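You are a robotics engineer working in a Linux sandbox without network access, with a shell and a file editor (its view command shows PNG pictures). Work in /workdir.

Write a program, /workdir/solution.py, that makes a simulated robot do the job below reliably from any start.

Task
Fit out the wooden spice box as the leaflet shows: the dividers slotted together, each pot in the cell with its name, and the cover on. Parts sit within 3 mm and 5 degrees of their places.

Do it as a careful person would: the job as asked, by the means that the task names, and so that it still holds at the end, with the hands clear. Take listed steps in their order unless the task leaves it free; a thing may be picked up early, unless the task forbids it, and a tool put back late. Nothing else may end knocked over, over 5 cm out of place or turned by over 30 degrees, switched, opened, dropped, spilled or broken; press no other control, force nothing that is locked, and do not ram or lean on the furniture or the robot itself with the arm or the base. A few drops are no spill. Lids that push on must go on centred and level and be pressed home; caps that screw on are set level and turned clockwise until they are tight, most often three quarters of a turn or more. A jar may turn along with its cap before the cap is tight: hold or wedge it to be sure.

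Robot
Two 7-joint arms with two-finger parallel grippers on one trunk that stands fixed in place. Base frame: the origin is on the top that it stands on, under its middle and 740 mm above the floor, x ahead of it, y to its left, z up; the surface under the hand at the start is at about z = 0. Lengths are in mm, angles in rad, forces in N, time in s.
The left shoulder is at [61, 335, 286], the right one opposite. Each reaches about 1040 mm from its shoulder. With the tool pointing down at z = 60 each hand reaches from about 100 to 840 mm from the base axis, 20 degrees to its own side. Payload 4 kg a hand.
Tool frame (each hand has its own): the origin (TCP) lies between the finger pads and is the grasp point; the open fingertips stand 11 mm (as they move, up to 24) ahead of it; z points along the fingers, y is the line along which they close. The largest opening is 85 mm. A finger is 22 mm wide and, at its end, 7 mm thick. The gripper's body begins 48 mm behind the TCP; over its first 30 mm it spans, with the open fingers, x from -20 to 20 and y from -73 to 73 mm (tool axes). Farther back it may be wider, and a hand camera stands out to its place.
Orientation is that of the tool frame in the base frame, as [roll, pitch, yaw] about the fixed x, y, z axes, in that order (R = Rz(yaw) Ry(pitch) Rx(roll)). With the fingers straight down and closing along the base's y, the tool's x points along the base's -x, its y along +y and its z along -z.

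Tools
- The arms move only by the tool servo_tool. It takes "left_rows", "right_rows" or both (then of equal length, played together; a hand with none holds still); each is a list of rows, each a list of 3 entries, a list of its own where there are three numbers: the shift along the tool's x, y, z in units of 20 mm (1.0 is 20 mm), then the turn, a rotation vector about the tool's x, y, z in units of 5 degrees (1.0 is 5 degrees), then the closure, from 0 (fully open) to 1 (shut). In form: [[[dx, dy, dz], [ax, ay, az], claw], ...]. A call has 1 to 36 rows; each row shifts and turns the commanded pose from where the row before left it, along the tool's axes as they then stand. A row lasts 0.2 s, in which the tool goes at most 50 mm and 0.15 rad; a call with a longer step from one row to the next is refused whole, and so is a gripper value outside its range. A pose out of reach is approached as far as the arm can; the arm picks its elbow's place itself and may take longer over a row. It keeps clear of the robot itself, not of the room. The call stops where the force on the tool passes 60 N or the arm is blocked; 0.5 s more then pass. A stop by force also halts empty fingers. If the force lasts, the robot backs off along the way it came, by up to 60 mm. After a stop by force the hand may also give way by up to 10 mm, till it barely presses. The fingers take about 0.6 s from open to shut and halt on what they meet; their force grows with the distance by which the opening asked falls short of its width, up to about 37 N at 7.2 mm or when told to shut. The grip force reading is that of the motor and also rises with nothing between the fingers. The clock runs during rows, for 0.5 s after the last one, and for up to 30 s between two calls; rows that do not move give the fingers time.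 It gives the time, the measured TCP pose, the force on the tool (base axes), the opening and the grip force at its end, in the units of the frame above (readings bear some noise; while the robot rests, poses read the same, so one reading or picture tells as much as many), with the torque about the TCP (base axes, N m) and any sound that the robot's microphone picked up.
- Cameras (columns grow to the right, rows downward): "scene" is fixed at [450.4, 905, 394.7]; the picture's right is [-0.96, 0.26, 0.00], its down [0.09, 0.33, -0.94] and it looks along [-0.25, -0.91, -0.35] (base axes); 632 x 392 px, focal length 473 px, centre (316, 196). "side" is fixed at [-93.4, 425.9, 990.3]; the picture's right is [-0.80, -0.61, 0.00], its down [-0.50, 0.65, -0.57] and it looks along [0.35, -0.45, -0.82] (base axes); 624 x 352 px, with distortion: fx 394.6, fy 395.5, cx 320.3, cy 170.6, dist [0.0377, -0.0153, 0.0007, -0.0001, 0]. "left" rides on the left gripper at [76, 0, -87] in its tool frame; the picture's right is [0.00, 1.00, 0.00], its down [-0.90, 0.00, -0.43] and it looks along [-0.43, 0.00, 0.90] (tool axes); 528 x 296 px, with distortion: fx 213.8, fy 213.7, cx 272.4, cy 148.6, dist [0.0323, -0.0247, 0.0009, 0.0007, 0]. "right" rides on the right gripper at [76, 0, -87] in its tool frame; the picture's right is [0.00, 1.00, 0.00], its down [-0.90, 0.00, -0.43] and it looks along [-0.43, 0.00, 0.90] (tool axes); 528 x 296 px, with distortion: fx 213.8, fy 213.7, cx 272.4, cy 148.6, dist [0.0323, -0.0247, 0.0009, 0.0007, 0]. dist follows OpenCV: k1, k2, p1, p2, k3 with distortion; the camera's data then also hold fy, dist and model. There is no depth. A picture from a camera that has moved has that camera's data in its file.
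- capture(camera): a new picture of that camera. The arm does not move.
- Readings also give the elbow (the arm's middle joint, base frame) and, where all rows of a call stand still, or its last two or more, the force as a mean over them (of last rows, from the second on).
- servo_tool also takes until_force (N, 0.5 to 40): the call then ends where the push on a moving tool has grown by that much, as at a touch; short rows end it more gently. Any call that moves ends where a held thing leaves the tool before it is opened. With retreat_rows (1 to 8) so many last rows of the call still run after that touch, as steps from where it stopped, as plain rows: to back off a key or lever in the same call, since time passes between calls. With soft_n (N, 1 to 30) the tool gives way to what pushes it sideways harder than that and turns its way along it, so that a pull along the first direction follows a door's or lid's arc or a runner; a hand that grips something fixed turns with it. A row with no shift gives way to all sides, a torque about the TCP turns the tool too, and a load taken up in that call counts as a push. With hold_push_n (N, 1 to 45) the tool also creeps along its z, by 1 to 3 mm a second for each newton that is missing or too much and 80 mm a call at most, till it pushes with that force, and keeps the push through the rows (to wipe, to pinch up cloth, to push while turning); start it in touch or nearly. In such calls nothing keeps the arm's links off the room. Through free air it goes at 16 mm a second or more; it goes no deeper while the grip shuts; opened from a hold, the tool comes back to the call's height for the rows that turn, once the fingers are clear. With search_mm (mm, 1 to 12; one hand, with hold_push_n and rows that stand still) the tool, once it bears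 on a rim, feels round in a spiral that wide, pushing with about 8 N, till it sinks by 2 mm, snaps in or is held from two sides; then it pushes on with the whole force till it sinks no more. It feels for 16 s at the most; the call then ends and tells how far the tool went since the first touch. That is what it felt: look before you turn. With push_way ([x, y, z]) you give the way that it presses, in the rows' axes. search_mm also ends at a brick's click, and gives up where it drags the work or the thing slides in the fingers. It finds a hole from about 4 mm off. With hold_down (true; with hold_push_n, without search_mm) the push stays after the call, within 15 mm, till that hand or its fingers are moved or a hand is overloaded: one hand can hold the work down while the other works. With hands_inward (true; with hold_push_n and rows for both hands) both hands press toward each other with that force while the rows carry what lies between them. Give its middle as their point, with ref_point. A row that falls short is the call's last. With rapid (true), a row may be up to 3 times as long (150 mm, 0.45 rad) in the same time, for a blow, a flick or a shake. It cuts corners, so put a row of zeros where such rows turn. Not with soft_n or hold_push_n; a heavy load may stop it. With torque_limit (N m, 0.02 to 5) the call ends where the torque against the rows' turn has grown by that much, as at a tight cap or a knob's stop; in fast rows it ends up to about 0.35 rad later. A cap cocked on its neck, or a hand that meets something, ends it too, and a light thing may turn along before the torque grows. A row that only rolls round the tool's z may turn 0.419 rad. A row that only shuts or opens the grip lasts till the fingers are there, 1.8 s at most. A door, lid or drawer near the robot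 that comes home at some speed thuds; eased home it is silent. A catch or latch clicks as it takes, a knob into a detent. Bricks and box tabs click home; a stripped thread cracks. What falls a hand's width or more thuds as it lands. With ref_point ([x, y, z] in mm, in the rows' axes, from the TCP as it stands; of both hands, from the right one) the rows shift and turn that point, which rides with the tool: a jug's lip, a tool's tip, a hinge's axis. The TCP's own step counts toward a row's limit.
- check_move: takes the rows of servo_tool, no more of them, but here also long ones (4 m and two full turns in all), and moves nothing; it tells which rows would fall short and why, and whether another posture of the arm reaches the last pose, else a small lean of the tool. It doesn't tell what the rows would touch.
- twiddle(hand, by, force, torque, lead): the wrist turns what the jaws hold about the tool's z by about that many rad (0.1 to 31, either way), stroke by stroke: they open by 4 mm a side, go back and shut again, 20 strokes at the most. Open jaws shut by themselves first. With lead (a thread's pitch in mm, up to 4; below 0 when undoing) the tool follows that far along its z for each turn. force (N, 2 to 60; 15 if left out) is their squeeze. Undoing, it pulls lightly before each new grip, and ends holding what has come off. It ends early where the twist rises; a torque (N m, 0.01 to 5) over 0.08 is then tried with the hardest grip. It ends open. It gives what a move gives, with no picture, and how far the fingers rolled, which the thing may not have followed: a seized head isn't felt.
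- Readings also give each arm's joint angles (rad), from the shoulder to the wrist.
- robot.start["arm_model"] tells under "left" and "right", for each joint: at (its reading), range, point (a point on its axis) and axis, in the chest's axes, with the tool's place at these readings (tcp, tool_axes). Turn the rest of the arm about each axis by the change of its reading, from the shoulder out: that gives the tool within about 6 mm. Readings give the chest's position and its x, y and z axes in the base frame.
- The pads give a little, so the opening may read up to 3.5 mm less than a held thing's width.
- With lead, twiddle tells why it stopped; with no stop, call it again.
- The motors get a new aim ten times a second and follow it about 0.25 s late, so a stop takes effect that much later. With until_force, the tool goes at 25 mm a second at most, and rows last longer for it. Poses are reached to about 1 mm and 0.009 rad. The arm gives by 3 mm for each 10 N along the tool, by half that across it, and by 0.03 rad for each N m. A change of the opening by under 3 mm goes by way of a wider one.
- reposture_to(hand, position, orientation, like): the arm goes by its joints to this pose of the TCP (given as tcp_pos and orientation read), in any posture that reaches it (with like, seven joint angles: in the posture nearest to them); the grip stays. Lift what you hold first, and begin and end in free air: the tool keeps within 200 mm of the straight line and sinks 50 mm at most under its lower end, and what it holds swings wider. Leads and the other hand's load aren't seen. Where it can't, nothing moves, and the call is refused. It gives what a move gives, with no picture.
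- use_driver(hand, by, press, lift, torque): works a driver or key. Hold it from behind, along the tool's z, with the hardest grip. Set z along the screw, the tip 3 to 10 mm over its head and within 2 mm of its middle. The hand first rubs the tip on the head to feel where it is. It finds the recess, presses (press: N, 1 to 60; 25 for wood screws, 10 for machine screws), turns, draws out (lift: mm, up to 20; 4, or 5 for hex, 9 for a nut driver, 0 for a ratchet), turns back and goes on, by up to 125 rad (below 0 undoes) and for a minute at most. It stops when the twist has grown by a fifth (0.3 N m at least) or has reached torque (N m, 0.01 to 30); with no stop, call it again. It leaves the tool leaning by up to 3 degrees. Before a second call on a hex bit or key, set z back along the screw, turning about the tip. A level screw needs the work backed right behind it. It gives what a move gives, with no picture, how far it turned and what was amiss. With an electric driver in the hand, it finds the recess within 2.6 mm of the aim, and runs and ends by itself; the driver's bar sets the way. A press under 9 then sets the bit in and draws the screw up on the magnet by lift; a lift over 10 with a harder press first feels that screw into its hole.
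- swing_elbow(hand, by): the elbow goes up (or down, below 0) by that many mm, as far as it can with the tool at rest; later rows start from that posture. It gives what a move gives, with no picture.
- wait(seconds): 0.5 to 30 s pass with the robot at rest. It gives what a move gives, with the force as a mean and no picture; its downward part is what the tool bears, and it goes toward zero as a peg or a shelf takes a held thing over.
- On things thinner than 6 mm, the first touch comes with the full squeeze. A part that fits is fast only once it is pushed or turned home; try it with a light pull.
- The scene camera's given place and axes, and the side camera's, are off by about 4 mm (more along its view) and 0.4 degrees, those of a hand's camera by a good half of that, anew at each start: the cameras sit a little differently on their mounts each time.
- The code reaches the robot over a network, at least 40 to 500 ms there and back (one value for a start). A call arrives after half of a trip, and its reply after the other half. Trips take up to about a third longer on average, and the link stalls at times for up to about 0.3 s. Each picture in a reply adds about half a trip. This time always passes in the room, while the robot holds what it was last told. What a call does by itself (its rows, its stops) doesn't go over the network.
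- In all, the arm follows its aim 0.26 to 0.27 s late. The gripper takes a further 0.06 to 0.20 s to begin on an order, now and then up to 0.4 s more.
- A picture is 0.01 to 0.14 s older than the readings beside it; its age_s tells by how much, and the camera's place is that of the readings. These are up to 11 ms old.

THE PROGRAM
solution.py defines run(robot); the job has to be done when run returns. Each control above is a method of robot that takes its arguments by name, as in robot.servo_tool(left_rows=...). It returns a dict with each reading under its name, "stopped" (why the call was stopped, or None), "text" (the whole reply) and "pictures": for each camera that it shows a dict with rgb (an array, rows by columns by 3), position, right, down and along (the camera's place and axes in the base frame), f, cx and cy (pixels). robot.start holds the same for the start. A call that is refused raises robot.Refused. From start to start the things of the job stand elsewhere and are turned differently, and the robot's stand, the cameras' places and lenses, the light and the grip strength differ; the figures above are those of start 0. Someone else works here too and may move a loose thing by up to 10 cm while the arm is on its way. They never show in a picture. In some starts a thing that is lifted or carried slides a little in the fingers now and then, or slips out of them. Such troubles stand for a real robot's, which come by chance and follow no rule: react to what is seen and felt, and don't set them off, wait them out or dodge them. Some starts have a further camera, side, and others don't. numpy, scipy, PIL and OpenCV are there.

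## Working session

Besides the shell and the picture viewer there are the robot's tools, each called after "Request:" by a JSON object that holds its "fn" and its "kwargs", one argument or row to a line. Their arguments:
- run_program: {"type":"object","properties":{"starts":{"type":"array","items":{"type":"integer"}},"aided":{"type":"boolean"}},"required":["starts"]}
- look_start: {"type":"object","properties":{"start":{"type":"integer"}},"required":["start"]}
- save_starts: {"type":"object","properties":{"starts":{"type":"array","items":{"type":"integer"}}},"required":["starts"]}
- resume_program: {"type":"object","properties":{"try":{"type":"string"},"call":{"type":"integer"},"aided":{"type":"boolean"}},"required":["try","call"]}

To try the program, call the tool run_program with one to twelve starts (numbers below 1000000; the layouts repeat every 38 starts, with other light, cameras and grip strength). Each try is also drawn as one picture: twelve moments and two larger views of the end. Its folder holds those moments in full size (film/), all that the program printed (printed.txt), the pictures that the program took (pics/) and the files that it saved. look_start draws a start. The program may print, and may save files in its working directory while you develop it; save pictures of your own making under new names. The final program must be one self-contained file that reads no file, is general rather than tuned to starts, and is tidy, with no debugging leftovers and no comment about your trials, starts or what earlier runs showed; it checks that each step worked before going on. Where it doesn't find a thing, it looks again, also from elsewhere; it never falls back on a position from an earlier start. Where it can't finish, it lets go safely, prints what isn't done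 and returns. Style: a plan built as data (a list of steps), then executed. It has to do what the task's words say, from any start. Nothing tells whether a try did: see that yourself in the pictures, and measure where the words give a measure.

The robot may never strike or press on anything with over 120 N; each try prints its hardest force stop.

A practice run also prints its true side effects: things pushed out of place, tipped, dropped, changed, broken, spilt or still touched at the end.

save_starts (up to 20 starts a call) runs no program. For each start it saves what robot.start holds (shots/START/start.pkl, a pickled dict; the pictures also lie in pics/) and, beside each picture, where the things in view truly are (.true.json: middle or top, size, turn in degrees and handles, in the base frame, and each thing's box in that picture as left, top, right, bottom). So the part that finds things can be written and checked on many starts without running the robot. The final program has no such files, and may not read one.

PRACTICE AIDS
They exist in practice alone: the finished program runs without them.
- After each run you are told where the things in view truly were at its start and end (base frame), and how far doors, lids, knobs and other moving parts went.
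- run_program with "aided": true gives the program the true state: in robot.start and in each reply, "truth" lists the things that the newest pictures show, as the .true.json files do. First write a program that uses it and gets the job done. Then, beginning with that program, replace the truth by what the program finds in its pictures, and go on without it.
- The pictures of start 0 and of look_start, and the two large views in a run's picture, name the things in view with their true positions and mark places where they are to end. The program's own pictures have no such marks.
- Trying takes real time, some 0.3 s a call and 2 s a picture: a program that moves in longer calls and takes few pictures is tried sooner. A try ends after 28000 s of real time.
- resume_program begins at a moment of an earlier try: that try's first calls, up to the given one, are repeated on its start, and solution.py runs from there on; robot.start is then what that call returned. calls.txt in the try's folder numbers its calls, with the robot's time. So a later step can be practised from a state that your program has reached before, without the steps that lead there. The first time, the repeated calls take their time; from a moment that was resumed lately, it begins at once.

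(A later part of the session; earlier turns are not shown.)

```bash
cd /workdir; sed -n 480,950p src/f_job.py
```

```text
        room = np.min([solid(points) for solid in self.fixed + [thing.distance for thing in self.others(name)]], 0) - size
        reach = np.linalg.norm((points - arm.shoulder)[:, :2], axis=-1)
        across = -np.sign(arm.shoulder[1]) * points[:, 1]
        costs = (0.3 * np.linalg.norm(points - self.things["box"].middle, axis=-1) + 4 * np.maximum(95 - room, 0)
                 + 3 * np.maximum(across - 100, 0))
        spots, free = [], room > 25
        for wanted in (350, 450, 520, 560, 600, 640):
            if free.any():
                spots.append(points[free][(costs + 3 * np.abs(reach - wanted))[free].argmin()])
                free &= np.linalg.norm(points - spots[-1], axis=-1) > 90
        return [flat(*spot[:2], 0, yaw * DEG) for spot in spots for yaw in range(0, 360, 15)]

    def handiest(self, name, starts, goals, grips, pinch):
        """Those of some poses from which the right hand brings a pot most easily to one of the goals."""
        arm, handling = self.arms["right"], handling_of(name, grips[0], pinch)
        leaving = np.min([self.costs(arm, name, goal @ grips, handling) for goal in goals], 0)
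        grips, leaving = grips[np.isfinite(leaving)], leaving[np.isfinite(leaving)]
        costs = np.array([(self.costs(arm, name, start @ grips, POT) + leaving).min(initial=np.inf)
                          for start in starts])
        return starts[costs < costs.min() + 3]

    def choices_for_pot(self, step, pinch):
        """How a pot gets nearer to going in: it is stood up, or laid so that it can be, or else laid anyhow."""
        name, cell = step.name, self.things["box"].pose @ step.places[0]
        spots = np.array(self.free_spots(name, self.arms["right"]))
        easy, steep, every = (grips_of(name, leans, pinch.shallow) for leans in (EASY_LEANS, STEEP_LEANS, ALL_LEANS))
        if len(spots):
            yield self.choose(name, steep, self.handiest(name, spots, [cell], easy, pinch), pinch)
        if len(spots) and tilt_of(self.things[name].pose) > 15 * DEG:
            yield self.choose(name, steep, spots, pinch)
            lying = spots @ shift(z=POT_RADIUS) @ turn(y=90 * DEG) @ shift(z=-POT_HEIGHT / 2)
            handy = self.handiest(name, lying, spots, steep[np.abs(steep[:, 1, 1]) > 0.99], PINCHES[0])
            for goals in (handy, lying):
                yield self.choose(name, np.r_[every, end_grips(pinch.shallow)], goals, pinch, rolling=True)

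    def givers(self, step):
        """The arms whose partners can put a step's divider in."""
        slotting = self.things["box"].pose @ step.places[0] @ grips_of(KINDS[step.name], EASY_LEANS)
        return [self.partner(arm) for arm in self.arms.values()
                if np.isfinite(self.costs(arm, step.name, slotting, DIVIDER)).any()]

    def choices_for_divider(self, step, pinch):
        """How a lying divider is lifted: to be handed over, or else to be laid where it can be."""
        name, thing, givers = step.name, self.things[step.name], self.givers(step)
        grips = edge_grips(thing.kind, thing.pose)
        yield self.choose(name, grips, [thing.pose], pinch, givers)
        lying = shift(z=DIVIDER_THICKNESS / 2) @ turn(x=np.copysign(90 * DEG, thing.pose[2, 1]))
        spots = [spot @ lying for arm in givers for spot in self.free_spots(name, arm)]
        yield self.choose(name, grips, spots, pinch)

    def choose_drag(self, name):
        """The choice with which shut fingers, set on a divider, draw it to where they get round it; or None."""
        thing, solids, options = self.things[name], self.solids(but=name)[1:], []
        spots = carry(thing.pose, grid(np.linspace(-0.8, 0.8, 5) * thing.shape.high[0], [0], [-7, 0, 7])) + [0, 0, 5]
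        touches = np.array([pointing_down(spot, yaw_of(thing.pose) + yaw * DEG, lean * DEG) @ shift(z=-fingertip(0))
                            for spot in spots for yaw, lean in grid(range(0, 360, 45), (0, 15, -15))])
        lying = flat(*thing.middle[:2], thing.corners[..., 2].min() + 4, yaw_of(thing.pose)) @ turn(x=90 * DEG)
        outline, grips = carry(thing.pose, thing.shape.points) + [0, 0, 5], lying @ edge_grips(thing.kind, lying)
        for arm in self.arms.values():
            starting = self.costs(arm, name, touches, SHUT) + np.abs(carry(inverse(thing.pose), touches[:, :3, 3])[:, 0]) / 30
            good = np.argsort(starting)[:min(np.isfinite(starting).sum(), 30)]
            for yaw, length in grid(np.arange(0, 360, 15) * DEG + yaw_of(thing.pose), (25, 50, 90, 140)) if len(good) else ():
                path = np.linspace(0, length, 8)[:, None] * [np.cos(yaw), np.sin(yaw), 0]
                rooms = np.array([solid(outline + path[:, None]).min(1) for solid in solids])
                if (rooms < np.minimum(rooms[:, :1], 1) - 2).any():
                    continue
                ending = min(self.costs(hand, name, shift(*path[-1]) @ grips, EDGEWISE._replace(opening=46)).min()
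                             for hand in self.arms.values())
                total = starting[good] + ending + length / 50 + arm.costs(
                    [shift(*way) @ touches[good] for way in path[1:]], self.obstacles(arm, but=name), 0)
                options.append((-total.min(), Choice(arm, inverse(thing.pose) @ touches[good[total.argmin()]],
                                                     shift(*path[-1]) @ thing.pose, SHUT)))
        return cheapest(options)

    def choices(self, step):
        """The ways to move a step's part, best first: straight to its place, or else by way of another pose.

        After repeated trouble, the roomier pinches are left out.
        """
        kind = KINDS[step.name]
        for pinch in PINCHES[len(self.failed) // 2 % 4:]:
            if kind in DIVIDER_HALF and pinch.least < 0:
                yield self.choose_drag(step.name)
            yield self.choose(step.name, grips_of(kind, EASY_LEANS, pinch.shallow), step.places, pinch,
                              frame=self.things["box"].pose)
            if kind in DIVIDER_HALF and abs(self.things[step.name].pose[2, 1]) > 0.7:
                yield from self.choices_for_divider(step, pinch)
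            elif kind in CELLS:
                yield from self.choices_for_pot(step, pinch)

    def plan(self, step):
        for choice in filter(None, self.choices(step)):
            return choice
        raise Trouble(f"no hand can move the {step.name}")

    def plan_hand_over(self, step):
        """The pose in which a divider is best held out to the other hand, that hand's grip, and the place."""
        giver, taker, options = self.arm, self.partner(self.arm), []
        holds, own, other = OFFERS @ inverse(self.grip), hand_balls(giver.gap), hand_balls(TAKING)
        holding = giver.costs([holds, holds @ shift(z=-HOVER)], self.solids(), giver.gap) + 0.01 * OFFERS[:, 2, 3]
        for grip, place in itertools.product(grips_of(KINDS[step.name], EASY_LEANS), step.places):
            if (cdist(own[:, :3], carry(self.grip @ grip, other[:, :3])) - own[:, 3:] - other[:, 3]).min() > 10:
                takes, goal = OFFERS @ grip, self.things["box"].pose @ place
                apart = (giver.wrist(holds) - taker.wrist(takes)) @ unit(giver.shoulder - taker.shoulder)
                total = (holding + taker.costs([takes, takes @ shift(z=-HOVER)], self.solids(), TAKING)
                         + self.costs(taker, step.name, goal @ grip[None], DIVIDER) + np.where(apart > 300, 0, np.inf))
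                options.append((-total.min(), OFFERS[total.argmin()], grip, place))
        if np.isinf(best_of(options or [(-np.inf,)])[0]):
            raise Trouble(f"the {step.name} can't be handed over")
        return best_of(options)[1:]

    def resting_place(self):
        """Where the held part is best put down the way it was taken: on bare table, or where it came from."""
        taken = Thing(KINDS[self.held], self.origin)
        level = shift(*-taken.middle[:2], -taken.corners[..., 2].min()) @ taken.pose
        goals = np.array([taken.pose] + [spot @ level for spot in self.free_spots(self.held, self.arm)])
        costs = self.costs(self.arm, self.held, goals @ inverse(self.grip), self.handling)
        costs[0] += 20 * (self.held != "cover")
        return goals[costs.argmin()]

    # -- picking up --
    def hover(self, step):
        """Bring a hand to where it sees a step's part and can go straight on to grip it; give grip and goal."""
        thing = self.things[step.name]
        for looks in range(6):
            arm, grip, goal, self.handling = self.plan(step)
            self.tried = thing.pose @ grip
            back = self.tried @ shift(z=-HOVER)
            if looks and arm is self.arm and arm.at(back, 25, 20 * DEG):
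                return grip, goal
            if self.edgewise:
                self.calibrate(self.partner(arm))
            self.calibrate(arm)
            self.arm, arm.opening = arm, self.handling.opening
            self.go(back)
            self.find(step.name, arm.look())
            if arm.at(back) and alike(self.tried, thing.pose @ grip, 3.5, 4 * DEG):
                return grip, goal
        raise Trouble(f"no steady grip on the {step.name} was found")

    def drag(self, name, grip, goal):
        """Press lightly on a divider and draw it along; where it ends up has to be seen afterwards."""
        arm, thing = self.arm, self.things[name]
        way = (goal - thing.pose)[:3, 3] * [1, 1, 0]
        arm.slide(thing.pose @ grip @ shift(z=-NEAR))
        arm.feel(np.r_[0, 0, NEAR + 12, 0, 0, 0], 3)
        arm.step(way, rows=int(np.linalg.norm(way) / 4.5) + 1, hold_push_n=5)
        thing.pose, self.failed = goal, []
        self.lost.append(name)

    def pick_up(self, name, grip):
        arm, thing = self.arm, self.things[name]
        arm.slide(thing.pose @ grip @ shift(z=-NEAR))
        view = arm.look()
        for _ in range(3):
            if self.refine(name, view) < 0.3 or not alike(self.tried, thing.pose @ grip, 12, 12 * DEG):
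                raise Trouble(f"the {name} has moved")
            error = untwist(inverse(view.tool) @ thing.pose @ grip)
            if np.linalg.norm(error[:3]) < 2.2 and np.linalg.norm(error[3:5]) < 3 * DEG:
                break
            if arm.feel(error, 8):
                raise Trouble(f"the fingers met something at the {name}")
            view = arm.look()
        self.origin, self.grip = thing.pose, inverse(view.tool) @ thing.pose
        if self.edgewise:
            self.straddle()
        if self.edgewise or name in CELLS:
            self.grip = shift(y=-carry(self.grip, (thing.shape.low + thing.shape.high) / 2)[1]) @ self.grip
        self.placed.pop(name, None)
        self.take(name)
        if arm.step([0, 0, 30], rows=5, rest=0, until_force=20):
            raise Trouble(f"the {name} doesn't come up freely")

    def straddle(self):
        """Feel down past a lying divider's edges to what it lies on."""
        arm, before = self.arm, self.arm.pose
        arm.send([np.r_[0, 0, 1, 0, 0, 0]] * 14, until_force=4)
        self.grip = inverse(arm.pose) @ before @ self.grip

    def take(self, name):
        arm = self.arm
        self.held, arm.width, arm.load = name, self.handling.width, balls_round(Thing(KINDS[name], self.grip))
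        arm.set_opening(0)

    def hand_over(self, step):
        """Pass a divider that is held by its edges to the other hand, which takes it upright; give its place."""
        giver, taker, thing = self.arm, self.partner(self.arm), self.things[step.name]
        offer, grip, place = self.plan_hand_over(step)
        self.go(offer @ inverse(self.grip))
        thing.pose, taker.opening = giver.pose @ self.grip, TAKING
        self.travel(taker, thing.pose @ grip @ shift(z=-HOVER))
        self.check_hold(self.glance())
        taker.slide(thing.pose @ grip @ shift(z=-NEAR))
        if not taker.feel(untwist(inverse(taker.pose) @ thing.pose @ grip), 5):
            taker.set_opening(0)
        if not 0.4 < taker.gap / DIVIDER.width < 3.5:           # it may sit aslant till the giver lets go
            taker.set_opening(TAKING)
            taker.slide(taker.pose @ shift(z=-HOVER))
            raise Trouble(f"the {taker.side} hand didn't get the {step.name}")
        giver.release(45)
        giver.slide(giver.pose @ shift(z=-HOVER))
        self.arm, self.handling, self.grip = taker, DIVIDER, inverse(grip)
        thing.pose, self.origin = taker.pose @ self.grip, shift(*self.origin[:2, 3], RACK_Z)
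        self.take(step.name)
        return place

    def glance(self):
        """A look by the working hand, with the held part noted where it should be."""
        view = self.arm.look()
        self.things[self.held].pose = view.tool @ self.grip
        return view

    def check_hold(self, view):
        """See how the held part sits in the fingers.

        Its own hand sees a divider edge-on, and a pot mirrors too much for small changes to be believed.
        """
        thing, others, glassy = self.things[self.held], self.others(self.held), self.held in CELLS
        views = [view, self.side_view()] if thing.kind in DIVIDER_HALF else [view]
        axes, before = view.tool @ shift(z=fingertip(self.arm.gap) - 8), thing.pose
        centre, fits = thing.middle, []

        def attempt(slip, freedom, bonus):
            thing.pose = axes @ slip @ inverse(axes) @ before
            share = fit(thing, views, others, freedom, (7, 4, 2.5, 2), axes)
            worth = merit(thing, share, views, others, centre) / 500 if glassy else share
            fits.append((worth + bonus, share, thing.pose))
            return share

        freedom, bonus, enough = (FIXED, 0.42, 0.45) if glassy else (IN_HAND, 0.03, 0.75)
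        if attempt(np.eye(4), freedom, bonus) < enough:
            for x, z, angle in SLIPS:
                attempt(shift(x, 0, z) @ turn(y=angle * DEG), IN_HAND, 0)
        thing.pose = best_of(fits)[2]
        clearness, pose = read_label(self.held, thing.pose, view) if glassy else (0.0, None)
        if clearness > LEGIBLE:
            thing.pose = shift(*(thing.pose - pose)[:3, 3]) @ pose
        elif max(share for _, share, _ in fits) < 0.33:
            raise Trouble(f"the {self.held} sits askew in the fingers")
        self.grip = inverse(view.tool) @ thing.pose

    # -- setting down --
    def line_up(self, place, height, tries=4):
        """Bring the held part to so high over its place in the box, by what the camera shows of both.

        Gives the height reached, or None if the part is too far off to be righted down there.
        """
        arm, thing = self.arm, self.things[self.held]
        foot = [0, 0, thing.shape.low[2]]
        for left in reversed(range(tries)):
            view = self.glance()
            if self.refine("box", view, (3, 2), least=0.6) < 0.25:
                return None
            self.check_hold(view)
            goal = shift(z=height) @ self.things["box"].pose @ place
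            rotation = untwist(goal @ inverse(thing.pose))[3:]
            coarse = 1.5 * DEG if thing.kind in CELLS else 0.62 * GRID_RAD
            rotation = np.round(rotation / GRID_RAD) * GRID_RAD * (np.abs(rotation) > coarse)
            turned = shift(*view.tool[:3, 3]) @ turn(*rotation) @ shift(*-view.tool[:3, 3]) @ thing.pose
            error = carry(goal, foot) - carry(turned, foot)
            if np.linalg.norm(rotation) > 6 * DEG or np.linalg.norm(error[:2]) > 10:
                return None
            if not left or (np.abs(error[:2]).max() < 0.62 * GRID_MM and not rotation.any()):
                return height - error[2]
            arm.step(np.round(error / GRID_MM) * GRID_MM, rotation, rows=1 + int(np.linalg.norm(rotation) / 0.05))

    def lower(self, height, handling):
        """Lower the held part from this height over its place; say whether it got there."""
        arm = self.arm
        arm.step([0, 0, 0], rest=2)
        level, free = arm.pose[2, 3] - height, arm.force
        for gate in handling.gates:
            way = np.round(level + gate - arm.pose[2, 3])
            arm.step([0, 0, way], rows=int(abs(way) / 2) + 1, rest=3)
            if (arm.force - free)[2] > 2.5:
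                return False
        if arm.pose[2, 3] - level > 10:
            way = np.round(level + 3 - arm.pose[2, 3])
            arm.step([0, 0, way], rows=int(-way / 2.5) + 1, rest=0, until_force=handling.press)
        way = int(level - 6 - arm.pose[2, 3])
        arm.step([0, 0, way], rows=max(abs(way), 1), rest=0, until_force=handling.press)
        return arm.pose[2, 3] - level < handling.slack

    def approach(self, place):
        """Carry the held part over its place in the box and down to where it is lined up."""
        arm, name, box = self.arm, self.held, self.things["box"]
        foot = (box.pose @ place)[2, 3] + self.things[name].shape.low[2]

        def over(height):
            return shift(z=height) @ box.pose @ place @ inverse(self.grip)

        for _ in range(4):
            self.tried = over(0)
            self.go(over(SAFE_Z + 15 - foot))
            view = self.glance()
            self.find("box", view)
            if arm.at(over(SAFE_Z + 15 - foot), 20, 6 * DEG):
                self.check_hold(view)
            if arm.at(over(SAFE_Z + 15 - foot), 20, 6 * DEG):
                break
        else:
            raise Trouble(f"the {name} doesn't get over its place")
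        arm.slide(over(SAFE_Z - 20 - foot))
        way = untwist(inverse(arm.pose) @ over(HANDLING[KINDS[name]].aim))
        return not arm.send([way / 10] * 10 + [np.zeros(6)], until_force=6)

    def set_in(self, place):
        """Put the held part in its place in the box; if it meets something, try again a little to the side."""
        arm, handling, close = self.arm, HANDLING[KINDS[self.held]], False
        for x, y in ((0, 0), (0, 0), (0, 0), (0.8, 0), (-0.8, 0), (0, 0.8), (0, -0.8), (1.6, 0), (-1.6, 0)):
            close = close or self.approach(place)
            height = self.line_up(place @ shift(x, y), handling.aim) if close else None
            close, top = height is not None, arm.pose[2, 3]
            if close and self.lower(height, handling):
                self.let_go()
                return
            arm.step([0, 0, np.round(top - arm.pose[2, 3]) if close else 45], rows=4)
        raise Trouble(f"the {self.held} doesn't go in")

    def set_aside(self, goal):
        """Put the held part down outside the box, or where the hand is if it doesn't get there."""
        arm = self.arm
        try:
            self.go(shift(z=SAFE_Z) @ goal @ inverse(self.grip))
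            self.check_hold(self.glance())
            arm.slide(shift(z=SAFE_Z - 15) @ goal @ inverse(self.grip))
        except Trouble as trouble:
            print(trouble)
        height = (arm.pose @ self.grip - goal)[2, 3]
        if not arm.step([0, 0, 15 - height], rows=int(height / 6) + 1 if height < 200 else 34, rest=0, until_force=5):
            arm.step([0, 0, -30], rows=20, rest=0, until_force=5)
        if KINDS[self.held] in DIVIDER_HALF:    # it may topple or settle
            self.lost.append(self.held)
        self.let_go()

    def let_go(self):
        arm = self.arm
        self.things[self.held].pose, self.held = arm.pose @ self.grip, None
        arm.release(self.handling.opening)
        arm.follow([arm.pose, arm.pose @ shift(z=-NEAR), shift(z=35) @ arm.pose @ shift(z=-NEAR)], 0.5)

    def sits(self, step):
        """See whether a part is in one of its places, and note it if so; a near thing takes a second look."""
        name, thing, box = step.name, self.things[step.name], self.things["box"]
        place = min(step.places, key=lambda place: np.abs(box.pose @ place - thing.pose)[:3, :3].sum())
        ends, offs = np.array([thing.shape.low, thing.shape.high, thing.shape.high * [1, -1, 1]]) * [1, 1, 0], []
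        seen_before = self.placed.pop(name, None) is not None
        for second, strict in enumerate(np.array([0.7, 1.0]) * (1.25 if seen_before else 1)):
            view = (self.look_again(thing.middle, 170) if second or thing.kind in DIVIDER_HALF
                    else self.look_at(thing.middle, 170) if seen_before else self.arm.look())
            if name != "cover":
                self.find("box", view)
            if thing.kind in DIVIDER_HALF:
                thing.pose = box.pose @ place
                share = fit(thing, [view], self.others(name), IN_GUIDES, axes=thing.pose)
            else:
                share = self.refine(name, view, (6, 4, 2.5, 2))
            if share < 0.4 or name in CELLS and read_label(name, thing.pose, view)[0] < LEGIBLE:
                continue
            offs.append(untwist(inverse(box.pose @ place) @ thing.pose))
            off = twist(np.mean(offs, 0))
            if (np.hypot(*off[:2, 3]) < (4 if name == "cover" else 2.1 * strict)
                    and abs(yaw_of(off)) < 3.2 * DEG * strict and np.abs(carry(off, ends)[:, 2]).max() < 2.5):
                self.placed[name] = place @ off if name in CELLS else place
                return True
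        return False

    # -- the steps: each is one try, and says whether the part is in its place after it --
    def install(self, step):
        grip, goal = self.hover(step)
        if self.handling is SHUT:
            self.drag(step.name, grip, goal)
            return False
        self.pick_up(step.name, grip)
        if self.edgewise and self.arm in self.givers(step):
            goal = self.hand_over(step)
        if not any(np.allclose(goal, place) for place in step.places):
            self.set_aside(goal)
            return False
        self.set_in(goal)
        return self.sits(step)

    def look_over(self, step):
        """Check a part that was put in earlier, and put it right if it has moved."""
        return self.sits(step) if step.name in self.placed else self.install(step)

    # -- when things go wrong --
    def recover(self):
        """Go up, and put down what is still in the hand."""
        arm = self.arm
        arm.step([0, 0, 0], rest=0)
        arm.step([0, 0, np.clip(SAFE_Z + 40 - arm.pose[2, 3], 0, 60)], rows=6)
        if self.held:
            self.set_aside(self.resting_place())

    def note_drop(self):
        """The held part is gone, and is likely to lie under the hand."""
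        arm = self.arm
        print(f"the {self.held} is not between the fingers")
        self.things[self.held].pose = shift(*(arm.pose @ self.grip - self.origin)[:2, 3]) @ self.origin
        self.lost.append(self.held)
        if self.tried is not None and arm.at(self.tried, 25, 10 * DEG):         # the grip missed it
            self.failed.append(self.tried)
        self.held = arm.load = arm.width = None
        arm.opening = self.handling.opening

    def attempt(self, action, *details):
        """Do something, and note what goes wrong; a picture on which the arithmetic fails is trouble like any other."""
        try:
            return action(*details)
        except Dropped:
            self.note_drop()
        except (Trouble, self.robot.Refused, ValueError, IndexError, cv2.error) as trouble:
            print(trouble)
            if isinstance(trouble, Lost):
                self.lost.append(trouble.name)
            elif self.tried is not None:
                self.failed.append(self.tried)

    def try_step(self, step):
        if self.table is None:
            self.survey()
        while self.lost:
            self.seek(self.lost.pop())
        return step.action(self, step)

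    def carry_out(self, step, tries=15):
        """Do a step, starting afresh after trouble; say whether it is done."""
        self.tried, self.failed = None, []
        for count in range(1, tries + 1):
            if not self.held and self.attempt(self.try_step, step):
                return True
            self.attempt(self.recover)
            if count % 3 == 0 and self.table and step.name not in self.lost:
                self.lost.append(step.name)
        return False

    def stand_clear(self):
        for arm in (self.partner(self.arm), self.arm):
            self.attempt(self.park, arm)


# ---------------------------------------------------------------------------------------------
# The plan: the parts in the leaflet's order, each with its possible poses in the box's frame
# ---------------------------------------------------------------------------------------------
class Step(namedtuple("Step", "action name places")):
    def __str__(self):
        return f"{self.action.__name__.replace('_', ' ')} the {self.name}"


def either_way(x, y, z, yaw):
    return [flat(x, y, z, yaw), flat(x, y, z, yaw + np.pi)]


PLAN = [Step(Job.install, "long divider", either_way(0, 0, SLOT_Z, 0)),
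        Step(Job.install, "left divider", either_way(-CROSSING, 0, SLOT_Z, np.pi / 2)),
        Step(Job.install, "right divider", either_way(CROSSING, 0, SLOT_Z, np.pi / 2)),
        *[Step(Job.install, name, [shift(*cell, FLOOR_Z)]) for name, cell in CELLS.items()],
        *[Step(Job.look_over, name, [shift(*cell, FLOOR_Z)]) for name, cell in CELLS.items()],
        Step(Job.install, "cover", either_way(0, 0, SHOULDER_Z, 0))]


def run(robot):
    job = Job(robot)
    job.rise()
    undone = list(PLAN)
    while undone and job.carry_out(undone[0]):
        print("Done:", undone.pop(0))
    job.stand_clear()
    for step in undone:
        print("Not done:", step)
```

```bash
cd /workdir; cat src/e_arm.py
```

```text
# ---------------------------------------------------------------------------------------------
# Room to move: solids measured against a hand made of balls
# ---------------------------------------------------------------------------------------------
def capsule(start, end, radius):
    """The distance function of a rod with round ends."""
    start, along = np.array(start, float), np.subtract(end, start)

    def distance(points):
        share = np.clip((points - start) @ along / (along @ along), 0, 1)
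        return np.linalg.norm(points - start - share[..., None] * along, axis=-1) - radius
    return distance


def wall(normal, offset):
    return lambda points: offset - points @ np.array(normal, float)


def hand_balls(gap):
    """Fingers, links, body, camera and wrist as rows of x, y, z, radius, margins included."""
    tip = fingertip(gap)
    balls = [(x, side * (gap / 2 + r), tip - back, r)
             for side in (-1, 1) for x in (-7.5, 0, 7.5)
             for back, r in ((4, 4), (10, 4.5), (17, 5.5), (25, 7), (34, 9))]
    balls += [(0, side * (gap / 2 + out), z, 24)
              for side in (-1, 1) for out, z in ((10, -42), (14, -60), (0, -75))]
    balls += [(0, 0, -70, 26), (0, 0, -105, 48), (0, 0, -145, 58), (0, 0, -200, 56),
              (0, 0, -255, 56), (0, 0, -310, 64)]
    balls += [(84, 0, -100, 34), (55, 0, -125, 34), (-45, 0, -130, 32),
              (55, -25, -175, 34), (55, 25, -175, 34)]
    return np.array(balls, float)


# ---------------------------------------------------------------------------------------------
# An arm
# ---------------------------------------------------------------------------------------------
OPEN = 85.0
ROW_MM, ROW_RAD, MAX_ROWS = 45.0, 0.14, 34
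GRID_MM, GRID_RAD = 1.0, 0.5 * DEG              # the finest steps that the arm takes
SAFE_Z = 85.0                                   # nothing loose on the table is higher
HIGH_Z = 330.0                                  # from here up, an arm may change its posture
CAMERA_AT = np.array([76.0, 0.0, -87.0])
HOMES = {"left": pointing_down((300, 100, 430), 90 * DEG), "right": pointing_down((350, -524, 430), 90 * DEG)}


class Arm:
    def __init__(self, robot, side):
        self.robot, self.side = robot, side
        self.reading = robot.start
        self.opening = OPEN
        self.load = self.width = None           # balls round what is held, in the tool frame, and how wide it is
        self.eye = Eye()
        model = robot.start["arm_model"][side]
        points = np.vstack([model["point"], model["tcp"]]) + robot.start["chest position"]
        self.shoulder = np.r_[points[0, :2], points[1, 2]]
        links = np.diff(points[[1, 3, 5, 7]], axis=0)
        self.upper, self.fore, self.hand = np.linalg.norm(links, axis=1)
        self.signs = np.ones(7)
        self.signs[::2] = np.sign((np.array(model["axis"])[::2] * np.vstack([[0, 0, 1], links])).sum(1))

    # -- readings --
    @property
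    def pose(self):
        pose = shift(*self.reading[self.side + "_tcp_pos"])
        pose[:3, :3] = Rotation.from_euler("xyz", self.reading[self.side + "_orientation"]).as_matrix()
        return pose

    @property
    def gap(self):
        return self.reading[self.side + "_finger_gap"]

    @property
    def force(self):
        return np.array(self.reading[self.side + "_ft_force"])

    @property
    def angles(self):
        return np.array(self.reading[self.side + "_joint angles"])

    @property
    def wound(self):
        """Whether the shoulder or the wrist has turned over, or the roll is at its end."""
        return min(self.angles[[1, 5]]) < -0.3 or (np.abs(self.angles[[2, 4, 6]]) > [1.25, 1.9, 2.98]).any()

    def holds(self, width):
        return 0.4 < self.gap / width < 1.8

    def solids(self, pose=None, margin=0):
        """This arm, as it stands or at a pose, as something that the other one has to keep away from."""
        elbow = self.reading[self.side + "_elbow"] if pose is None else self.elbow(self.wrist(pose))
        pose = self.pose if pose is None else pose
        return [capsule(start, end, radius + margin) for start, end, radius in (
            (self.shoulder, elbow, 65), (elbow, self.wrist(pose), 65), (self.wrist(pose), carry(pose, [0, 0, -40]), 80),
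            (carry(pose, CAMERA_AT), carry(pose, [0, 0, -150]), 45))]

    # -- kinematics, with the elbow up --
    def wrist(self, pose):
        return pose[..., :3, 3] - self.hand * pose[..., :3, 2]

    def bearing(self, point):
        return np.arctan2(point[..., 1] - self.shoulder[1], point[..., 0] - self.shoulder[0])

    def bend(self, wrist):
        """Shoulder and elbow angles that bring the wrist to these points."""
        out = wrist - self.shoulder
        span = np.linalg.norm(out, axis=-1)
        elbow = np.arccos(np.clip((span ** 2 - self.upper ** 2 - self.fore ** 2)
                                  / (2 * self.upper * self.fore), -1, 1))
        lift = np.arccos(out[..., 2] / span) - np.arctan2(self.fore * np.sin(elbow),
                                                          self.upper + self.fore * np.cos(elbow))
        return lift, elbow

    def elbow(self, wrist):
        lift = self.bend(wrist)[0][..., None]
        outward = unit((wrist - self.shoulder) * [1, 1, 0])
        return self.shoulder + self.upper * (np.sin(lift) * outward + np.cos(lift) * [0, 0, 1])

    def wrist_angles(self, poses):
        """The forearm's turn, the fold between it and the tool, and the tool's roll."""
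        wrist = self.wrist(poses)
        ahead, aside = unit(wrist - self.elbow(wrist)), unit(np.cross([0, 0, 1], wrist - self.shoulder))
        rest = np.stack([np.cross(aside, ahead), aside, ahead], -2) @ poses[..., :3, :3]
        return (np.arctan2(rest[..., 1, 2], rest[..., 0, 2]), np.arccos(np.clip(rest[..., 2, 2], -1, 1)),
                np.arctan2(-rest[..., 2, 1], rest[..., 2, 0]))

    def roll(self, poses):
        """The tool's roll from the middle of its range, counted as a turn about the upward vertical."""
        return -self.wrist_angles(poses)[2]

    def joints(self, pose):
        wrist = self.wrist(pose)
        lift, elbow = self.bend(wrist)
        return self.signs * [self.bearing(wrist), lift, 0, elbow, *self.wrist_angles(pose)]

    def reaches(self, poses, spare=0.0):
        """Which of these poses keep the joints short of their ends and the wrist bent, with so much to spare."""
        wrist = self.wrist(poses)
        elbow, (forearm, fold, roll) = self.bend(wrist)[1], self.wrist_angles(poses)
        return ((elbow > 0.35 + spare) & (elbow < 2.5 - spare / 3) & (fold > 0.2 + spare / 2) & (fold < 1.98 - spare)
                & (np.abs(self.bearing(wrist)) < 2.0 - spare) & (np.abs(forearm) < 1.7 - 2 * spare)
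                & (np.abs(roll) < 2.95 - 2.5 * spare))

    @property
    def balls(self):
        return np.vstack([hand_balls(self.gap), self.load]) if self.width else hand_balls(self.gap)

    def room(self, poses, solids, balls):
        """The least clearance from the solids of these balls and the forearm at each pose."""
        centres = np.einsum("nij,kj->nki", poses[:, :3, :3], balls[:, :3]) + poses[:, None, :3, 3]
        wrist = self.wrist(poses)
        forearm = [wrist + share * (self.elbow(wrist) - wrist) for share in (0.3, 0.65, 1.0)]
        centres = np.concatenate([centres, np.stack(forearm, 1)], 1)
        radii = np.r_[balls[:, 3], 60, 60, 70]
        return np.min([(solid(centres) - radii).min(1) for solid in solids], axis=0)

    def costs(self, stations, solids, gap, least=0.0):
        """How awkward it is to pass each column of these poses; infinite without the least room."""
        costs = np.full(len(stations[0]), np.inf)
        able = np.all([self.reaches(poses, 0.12) for poses in stations], 0)
        room = np.full(len(costs), np.inf)
        for poses in stations:
            if able.any():
                room[able] = np.minimum(room[able], self.room(poses[able], solids, hand_balls(gap)))
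                able &= room > least
        poses = stations[0][able]
        lean, elbow = np.arccos(np.clip(-poses[:, 2, 2], -1, 1)), self.bend(self.wrist(poses))[1]
        _, fold, roll = self.wrist_angles(poses)
        costs[able] = (8 * lean + 0.1 * roll ** 2 + np.interp(room[able], [-10, 0, 10], [20, 1.5, 0])
                       + 3 * np.maximum(np.abs(elbow - 1.5) - 0.7, 0) + 3 * np.maximum(0.45 - fold, 0))
        return costs

    # -- paths --
    def sweep(self, start, end, round_base):
        """Poses from start to end, straight or round the arm's base, turning the way the wrist can."""
        ends = []
        for pose in (start, end):
            wrist, (yaw, swing) = self.wrist(pose), yaw_and_swing(pose)
            bearing = self.bearing(wrist)
            place = [bearing, np.hypot(*(wrist - self.shoulder)[:2]), pose[2, 3]] if round_base else pose[:3, 3]
            rough = bearing + np.pi + self.roll(pose)
            ends.append(np.r_[place, rough + wrap(yaw - rough), swing])
        poses = []
        for state in np.linspace(*ends, 25):
            pose = flat(*state[:4]) @ DOWN @ turn(*state[4:])
            if round_base:
                pose[:2, 3] = (self.shoulder[:2] + self.hand * pose[:2, 2]
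                               + state[1] * np.array([np.cos(state[0]), np.sin(state[0])]))
            poses.append(pose)
        return poses

    def route(self, start, end, solids):
        """The lowest clear path between two poses that passes over all loose things, or None."""
        balls = self.balls
        ends = self.room(np.array([start, end]), solids, balls)
        lowest = np.array([(carry(pose, balls[:, :3])[:, 2] - balls[:, 3]).min() for pose in (start, end)])
        for height in SAFE_Z + np.array([0, 30, 70, 120, 180, 250]):
            rise, fall = np.maximum(height - lowest, 0)
            for round_base in (False, True):
                poses = np.array([shift(z=z) @ start for z in np.linspace(0, rise, 8)]
                                 + self.sweep(shift(z=rise) @ start, shift(z=fall) @ end, round_base)
                                 + [shift(z=z) @ end for z in np.linspace(fall, 0, 8)])
                offsets = poses[:, None, :3, 3] - [start[:3, 3], end[:3, 3]]
                aside, away = np.linalg.norm(offsets[..., :2], axis=-1), np.linalg.norm(offsets, axis=-1).min(1)
                needed = np.minimum(12, (ends - 1 + 0.15 * np.maximum(aside - 40, 0)).min(1))
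                if (self.room(poses, solids, balls) >= needed).all() and self.reaches(poses[away > 25]).all():
                    return poses
        return None

    def detour(self, start, end, solids):
        """A clear path by way of a pose in free air, or None."""
        rng = np.random.default_rng(0)
        choices = self.sweep(start, end, True)[::12] + [pointing_down(pose[:3, 3], heading(pose)) for pose in (start, end)]
        for spread, near in zip(np.linspace(20, 200, 100), itertools.cycle(choices)):
            via = shift(*rng.normal(0, spread, 2), max(190 - near[2, 3], 0) + rng.uniform(0, 80)) @ near
            if self.costs([via[None]], solids, self.gap)[0] < np.inf:
                legs = self.route(start, via, solids), self.route(via, end, solids)
                if legs[0] is not None and legs[1] is not None:
                    return np.concatenate(legs)
        return None

    # -- moves --
    def rows(self, steps):
        claw = float(np.clip(1 - self.opening / OPEN, 0, 1))
        return [[(step[:3] / 20).tolist(), (step[3:] / (5 * DEG)).tolist(), claw] for step in steps]

    def send(self, steps, **options):
        """Play steps given in the tool's axes; return why the call was stopped, if it was."""
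        self.reading = self.robot.servo_tool(**{self.side + "_rows": self.rows(steps)}, **options)
        if self.width and not self.holds(self.width):
            raise Dropped
        return self.reading["stopped"]

    @staticmethod
    def paced(poses, speed):
        """Steps along the poses that keep within a row's limits and start and end gently."""
        parts = np.array([untwist(inverse(a) @ b) for a, b in zip(poses, poses[1:])])
        effort = np.r_[0, np.cumsum(1e-9 + np.maximum(np.linalg.norm(parts[:, :3], axis=1) / ROW_MM,
                                                      np.linalg.norm(parts[:, 3:], axis=1) / ROW_RAD))]
        count = int(np.ceil(effort[-1] / speed)) + 1
        pace = np.minimum(np.minimum(np.arange(count), np.arange(count)[::-1]) + 1, 2)
        marks = [poses[0]]
        for at in np.cumsum(pace) / pace.sum() * effort[-1]:
            k = min(np.searchsorted(effort, at) - 1, len(parts) - 1)
            marks.append(poses[k] @ twist(parts[k] * (at - effort[k]) / (effort[k + 1] - effort[k])))
        return [untwist(inverse(a) @ b) for a, b in zip(marks, marks[1:])]

    def follow(self, poses, speed=1.0):
        steps = self.paced(poses, speed) + [np.zeros(6)]
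        for first in range(0, len(steps), MAX_ROWS):
            stopped = self.send(steps[first:first + MAX_ROWS])
            if stopped:
                raise Trouble(f"the {self.side} arm was stopped: {stopped}")

    def at(self, pose, mm=8.0, angle=2.5 * DEG):
        return alike(pose, self.pose, mm, angle)

    def go(self, pose, solids):
        """Travel through free air to a pose, and see that the arm gets there in its usual posture."""
        for attempt in range(3):
            if self.pose[2, 3] > HIGH_Z and abs(self.angles[2]) > 0.3:
                self.straighten(self.pose)
            poses = self.route(self.pose, pose, solids)
            if poses is None:
                poses = self.detour(self.pose, pose, solids)
            if poses is None:
                raise Trouble(f"the {self.side} arm has no clear way")
            self.follow(poses, 0.8 if self.width else 1.0)
            sag = self.elbow(self.wrist(self.pose))[2] - self.reading[self.side + "_elbow"][2]
            if sag > 45 and self.angles[1] > 0:
                self.reading = self.robot.swing_elbow(hand=self.side, by=float(sag))
            if self.at(pose) and (attempt or not self.wound):
                return
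            if self.wound:
                self.go_home()
        raise Trouble(f"the {self.side} arm fell short")

    def go_home(self):
        """From any posture: straight up, in toward the shoulder, and by the joints to the arm's home."""
        start = self.pose
        raised = shift(z=max(HIGH_Z - start[2, 3], 0)) @ start
        out = raised[:2, 3] - self.shoulder[:2]
        self.follow([start, raised, shift(*-unit(out) * max(np.hypot(*out) - 350, 0), 380 - raised[2, 3]) @ raised])
        self.straighten(HOMES[self.side])

    def slide(self, pose, speed=0.6):
        """Go straight to a nearby pose."""
        self.follow([self.pose, pose], speed)

    def step(self, way, rotation=(0, 0, 0), rows=1, rest=1, **options):
        """Shift and turn the tool, along the base's axes, in equal rows; then stand still for some."""
        into = self.pose[:3, :3].T
        return self.send([np.r_[into @ way, into @ rotation] / rows] * rows + [np.zeros(6)] * rest, **options)

    def feel(self, way, force):
        """Go gently by a shift and a turn in the tool's axes; say whether something was met."""
        rows = min(int(np.linalg.norm(way[:3]) / 4) + 1, MAX_ROWS)
        return bool(self.send([way / rows] * rows + [np.zeros(6)], until_force=force))

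    def straighten(self, pose):
        """Go by the joints to a pose in free air, with the elbow up and the wrist unwound, if there is a way."""
        for swing in (-100.0, -100.0, 300.0):
            try:
                self.reading = self.robot.reposture_to(
                    hand=self.side, position=pose[:3, 3].tolist(), like=self.joints(pose).tolist(),
                    orientation=Rotation.from_matrix(pose[:3, :3]).as_euler("xyz").tolist())
                return
            except self.robot.Refused:
                self.reading = self.robot.swing_elbow(hand=self.side, by=swing)

    def set_opening(self, opening):
        self.opening = opening
        self.send([np.zeros(6)])

    def release(self, opening):
        self.load = self.width = None
        self.set_opening(opening)

    def look(self):
        return View(self.robot.capture(camera=self.side)["pictures"][self.side], self.eye, self.pose, self.gap)
```

```bash
cd /workdir; cat src/c_sight.py
```

```text
# ---------------------------------------------------------------------------------------------
# Pictures
# ---------------------------------------------------------------------------------------------
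def fingertip(gap):
    """How far the fingertips stand ahead of the TCP at this opening."""
    return float(np.interp(gap, [0, 25, 50, 70, 85], [23.8, 22.8, 19.8, 15.5, 11.0]))


def finger_outlines(gap):
    """Corners round the fingers and their links, in the tool frame."""
    parts = ([(12, -1, 1), (12, 8, 1), (12, -1, -38), (12, 16, -38)],
             [(14, 0, -36), (14, 20, -34), (20, -8, -55), (20, 42, -50), (20, 42, -75), (20, -8, -75)])
    return [[(face * x, side * (gap / 2 + out), fingertip(gap) + z) for x, out, z in part for face in (-1, 1)]
            for part in parts for side in (-1, 1)]


HAND_OUTLINES = [grid(x, y, z) for x, y, z in (([-25, 25], [-45, 45], [-48, -90]), ([-50, 50], [-50, 50], [-85, -300]),
                                               ([40, 110], [-25, 25], [-75, -130]))]


def tones(rgb):
    """Warmth, greenness and brightness of colours, on a log scale."""
    red, green, blue = np.moveaxis(np.log(rgb + 12.0), -1, 0)
    return np.stack([red - blue, green - (red + blue) / 2, np.log((rgb.mean(-1) + 12.0) / 140)], -1)


# Against a grey table: least and most warmth, the greenness at each, its spread, least and most brightness.
PALETTE = {"table": (-0.06, 0.05, 0.0, 0.0, 0.025, -0.8, 0.3),
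           "board": (0.06, 0.16, -0.005, -0.01, 0.022, -1.6, -0.4),
           "walnut": (0.4, 0.85, -0.06, -0.065, 0.035, -1.4, -0.2),
           "beech": (0.45, 0.85, 0.02, 0.025, 0.028, -1.2, 0.25),
           "paper": (0.2, 0.35, -0.005, 0.005, 0.025, -0.25, 0.8),
           "brass": (0.6, 1.4, 0.13, 0.29, 0.06, -0.9, 0.4),
           "turmeric": (1.1, 2.8, 0.2, 0.85, 0.12, -0.6, 0.2),
           "chilli": (0.5, 1.9, -0.2, -0.47, 0.08, -0.9, -0.1),
           "cardamom": (0.3, 0.8, 0.13, 0.36, 0.05, -0.9, 0.1),
           "salt": (0.15, 0.26, -0.02, -0.025, 0.02, -0.4, 0.8),
           "mustard": (0.25, 0.45, -0.045, -0.06, 0.03, -1.7, -0.5),
           "cumin": (0.5, 1.05, 0.02, 0.12, 0.035, -0.9, -0.2)}
TONE_RANGES = np.array([PALETTE[name] for name in MATERIALS], np.float32)


def likeness(tone, material):
    """From 0 to 1, how well tones suit a material, given by name or by numbers."""
    number = MATERIALS.index(material) if isinstance(material, str) else material
    cold, warm, green_cold, green_warm, spread, dark, light = np.moveaxis(TONE_RANGES[number], -1, 0)
    warmth, green, bright = np.moveaxis(tone, -1, 0)
    nearest = np.clip(warmth, cold, warm)
    off = (((warmth - nearest) / (0.025 + 0.15 * np.abs(nearest))) ** 2
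           + ((green - green_cold - (green_warm - green_cold) * (nearest - cold) / (warm - cold)) / spread) ** 2
           + ((bright - np.clip(bright, dark, light)) / 0.15) ** 2)
    return np.exp(-off / 2)


def background(tone):
    return np.maximum(likeness(tone, "table"), likeness(tone, "board"))


class Eye:
    """What is learnt about one hand's camera: how it really sits, and its colour cast."""

    def __init__(self):
        self.correction, self.calibrated = np.eye(4), False
        self.mounts, self.casts = [], []

    @property
    def mount(self):
        """The camera's nominal place on the tool, with the noise of the readings averaged out."""
        return self.mounts[0] @ twist(np.mean([untwist(inverse(self.mounts[0]) @ m) for m in self.mounts], 0))


class View:
    def __init__(self, picture, eye, tool, gap):
        self.eye = eye
        axes = np.array([picture["right"], picture["down"], picture["along"]]).T
        self.given = shift(*picture["position"])
        self.given[:3, :3] = Rotation.from_matrix(axes).as_matrix()
        eye.mounts.append(inverse(tool) @ self.given)
        self.focal = np.array([picture["f"], picture.get("fy", picture["f"])])
        self.centre = np.array([picture["cx"], picture["cy"]])
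        self.lens = picture.get("dist", [0.0] * 5)
        self.free = np.ones(picture["rgb"].shape[:2], np.uint8)
        self.hide([carry(self.tool, corners) for corners in finger_outlines(gap)])
        self.rgb = self.balanced(picture["rgb"].astype(np.float32))
        self.white = picture["rgb"].min(-1) > 240                   # too bright to have a colour
        self.known, self.images = 0.0, {}

    @property
    def camera(self):
        return self.given @ self.eye.correction

    @property
    def origin(self):
        return self.camera[:3, 3]

    @property
    def tool(self):
        """The tool's pose, finer than the arm reads it."""
        return self.given @ inverse(self.eye.mount)

    def outline(self, solids):
        """The pixels at the picture's rim, and behind or next to some convex solids, each given by its corners."""
        mask = np.zeros_like(self.free)
        for corners in solids:
            between = np.linspace(corners[:, None], corners[None], 12).reshape(-1, 3)
            pixels, depth = self.project(between, limit=1.7)
            if depth.max() > 10:
                cv2.fillConvexPoly(mask, cv2.convexHull(pixels[depth > 10].round().astype(np.int32)), 1)
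        return cv2.dilate(mask, np.ones((5, 5), np.uint8), borderValue=1)

    def hide(self, solids):
        self.free = self.free & (1 - self.outline(solids))

    def beside(self, things):
        """This view with the colours that some things account for taken as ground, and without the leaflet."""
        view, tone = copy.copy(self), tones(self.rgb)
        view.images = {}
        for thing in things:
            if thing.kind == "leaflet":
                view.hide(thing.corners)
                continue
            for number in np.unique(thing.shape.material):
                outline = self.outline(thing.corners[thing.shape.material == number])
                view.known = np.maximum(view.known, outline * likeness(tone, number))
        return view

    def balanced(self, rgb):
        """The picture scaled so that the table, which is the bluest large area, is mid grey."""
        smooth = cv2.blur(rgb, (5, 5))[self.free > 0]
        smooth = smooth[(smooth.min(-1) > 0.6 * np.median(smooth)) & (smooth.max(-1) < 252)]
        warmth = np.log(smooth[:, 0] / smooth[:, 2])
        self.eye.casts.append(np.percentile(warmth, 5))
        bluest = max(np.median(self.eye.casts), np.percentile(warmth, 0.5))
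        return rgb * (128 / np.median(smooth[warmth < bluest + 0.04], axis=0)).astype(np.float32)

    def looks_like(self, material):
        """An image of how well each pixel suits a material, or is "ground" or else "stuff", "white" or else "dull"."""
        if material not in self.images:
            tone = tones(self.rgb)
            if material in ("ground", "stuff"):
                like = np.abs(np.maximum(background(tone), self.known) - (material == "stuff"))
            elif material in ("white", "dull"):
                like = self.white == (material == "white")
            else:
                like = likeness(tone, material)
                like -= 0.8 * np.minimum(like, self.known)
            self.images[material] = cv2.GaussianBlur(like.astype(np.float32), (0, 0), 0.7)
        return self.images[material]

    def project(self, points, limit=1.6):
        """Pixels of points in the base frame, and their depths."""
        local = carry(inverse(self.camera), points)
        x, y = np.moveaxis(local[..., :2] / np.maximum(local[..., 2:], 1.0), -1, 0)
        k1, k2, p1, p2, k3 = self.lens
        r2 = np.minimum(x * x + y * y, limit ** 2)
        scale = 1 + r2 * (k1 + r2 * (k2 + r2 * k3))
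        bent = np.stack([x * scale + 2 * p1 * x * y + p2 * (r2 + 2 * x * x),
                         y * scale + p1 * (r2 + 2 * y * y) + 2 * p2 * x * y], -1)
        return bent * self.focal + self.centre, local[..., 2]

    def sample(self, image, points):
        """An image's values at points in the base frame, and whether each point is in the picture."""
        pixels, depth = self.project(points)
        pixels = np.where(depth[..., None] > 20, pixels, -9).astype(np.float32)
        rows = np.resize(pixels, (depth.size // 256 + 1, 256, 2))
        values = cv2.remap(image, rows, None, cv2.INTER_LINEAR, borderMode=cv2.BORDER_REPLICATE)
        seen = cv2.remap(self.free, rows, None, cv2.INTER_NEAREST) > 0
        return np.resize(values, depth.shape + image.shape[2:]), np.resize(seen, depth.shape)


# ---------------------------------------------------------------------------------------------
# Fitting a shape's edges to pictures
# ---------------------------------------------------------------------------------------------
ON_TABLE = np.array([30, 30, 0.02, 1e-4, 1e-4, 0.3])         # how far each of the six ways may give
FIXED = np.array([4, 4, 4, 0.02, 0.02, 0.02]) / 1000
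PROPPED = np.array([30, 30, 8, 0.08, 0.08, 0.3])
ANYHOW = np.array([30, 30, 30, 0.3, 0.3, 0.3])
MOUNT_ERROR = np.array([2.5, 2.5, 4.0, 0.005, 0.005, 0.005])


def find_edges(view, thing, others, reach):
    """Look across each visible edge of a thing, by up to reach pixels, for the edge in the picture.

    Gives the edges' points, the directions across them in pixels per mm, the misses in pixels,
    and weights, which are zero where no fitting edge shows.
    """
    eye = view.origin
    points, tangents = thing.shape.edges(carry(inverse(thing.pose), eye))
    points, tangents = carry(thing.pose, points), tangents @ thing.pose[:3, :3].T
    seen = view.sample(view.free, points)[1]
    points, across = points[seen], unit(np.cross(tangents[seen], points[seen] - eye))
    if not seen.any():
        return points, across, np.zeros(0), np.zeros(0)
    pixels = view.project(points)[0]
    along = unit(view.project(points + 0.1 * tangents[seen])[0] - pixels)
    moved = view.project(points + 0.1 * across)[0] - pixels
    scale = 10 * np.abs(along[:, 0] * moved[:, 1] - along[:, 1] * moved[:, 0]) + 1e-6
    pixel = across / scale[:, None]
    rays = points + np.array([-2, -0.05, 0.05, 2])[:, None, None] * pixel - eye
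    depth, material, upward, owner = (a.reshape(4, -1) for a in cast([thing, *others], eye, rays.reshape(-1, 3)))
    face = material * 2 + (upward > 0.7)
    front = depth[1:3].min(0)
    keep = ((np.abs(front - 1) * np.linalg.norm(rays[1], axis=-1) < 2.5) & (face[1] != face[2])
            & (face[0] == face[1]) & (face[2] == face[3]) & (owner[1:3] == 0).any(0))
    if not keep.any():
        return points[keep], across[keep], np.zeros(0), np.zeros(0)
    points, pixel, material, upward = points[keep], pixel[keep], material[1:3, keep], upward[1:3, keep]
    steps = np.arange(-reach - 3, reach + 3.1, 0.5)
    rgb, seen = view.sample(view.rgb, points[:, None] + steps[:, None] * pixel[:, None])
    slope = 2 * gaussian_filter1d(rgb, 1.4, axis=1, order=1)
    strength = np.linalg.norm(slope, axis=-1)
    tone = tones(rgb)
    like = likeness(tone[None], material[..., None])
    like = np.where(material[..., None] == 0, 1 - like[::-1], like)
    suits = (0.2 + np.roll(like[0], 4, 1)) * (0.2 + np.roll(like[1], -4, 1)) / 1.44
    shaded = (material[0] == material[1])[:, None]
    suits *= np.where(shaded, 0.5 * (slope.sum(-1) * (upward[1] - upward[0])[:, None] > 0), 1)
    peak = (strength >= np.roll(strength, 1, 1)) & (strength >= np.roll(strength, -1, 1)) & (np.abs(steps) <= reach)
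    worth = suits * strength / (strength + 15) * (peak & seen & np.roll(seen, 4, 1) & np.roll(seen, -4, 1))
    best = (worth * np.exp(-0.5 * (steps / reach) ** 2)).argmax(1).clip(1, len(steps) - 2)
    each = np.arange(len(best))
    before, top, after = (strength[each, best + k] for k in (-1, 0, 1))
    miss = steps[best] + 0.25 * ((after - before) / (2 * top - before - after + 1e-6)).clip(-1, 1)
    return points, (across * scale[:, None])[keep], miss, worth[each, best] * (top > 3)


def fit(thing, views, others=(), freedom=ON_TABLE, reaches=(6, 4, 2.5, 2), axes=None, calibrate=None):
    """Move a thing till its edges lie on those in the views; with calibrate, correct that eye too.

    The freedom counts along axes, by default the base frame's in the thing's middle. Gives the
    share of the thing's visible edges that were found in place.
    """
    start = axes = shift(*thing.middle) if axes is None else axes
    offset, found = inverse(axes) @ thing.pose, 0.0
    for reach in reaches:
        slopes, misses, weights = [], [], []
        for view in views:
            points, across, miss, weight = find_edges(view, thing, others, reach)
            slope = [np.c_[across @ pose[:3, :3], np.cross(points - pose[:3, 3], across) @ pose[:3, :3]]
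                     for pose in (axes, view.camera)]
            slopes.append(np.c_[slope[0], -slope[1] * (view.eye is calibrate)])
            misses.append(miss)
            weights.append(weight)
        slope, miss, weight = np.vstack(slopes), np.concatenate(misses), np.concatenate(weights)
        if len(miss) < 12:
            return 0.0
        drift = np.r_[untwist(inverse(start) @ axes), untwist(calibrate.correction if calibrate else np.eye(4))]
        stiffness, step = 1 / np.r_[freedom, MOUNT_ERROR] ** 2, np.zeros(12)
        for width in reach * np.array([0.8, 0.5, 0.35, 0.25, 0.25]):
            trust = weight / (1 + ((miss - slope @ step) / width) ** 2) ** 2
            step = np.linalg.solve((slope.T * trust) @ slope + np.diag(stiffness),
                                   (slope.T * trust) @ miss - stiffness * drift)
        axes = axes @ twist(step[:6])
        thing.pose = axes @ offset
        if calibrate:
            calibrate.correction = calibrate.correction @ twist(step[6:])
        found = np.mean((np.abs(miss - slope @ step) < 1) & (weight > 0.06))
    return found
```

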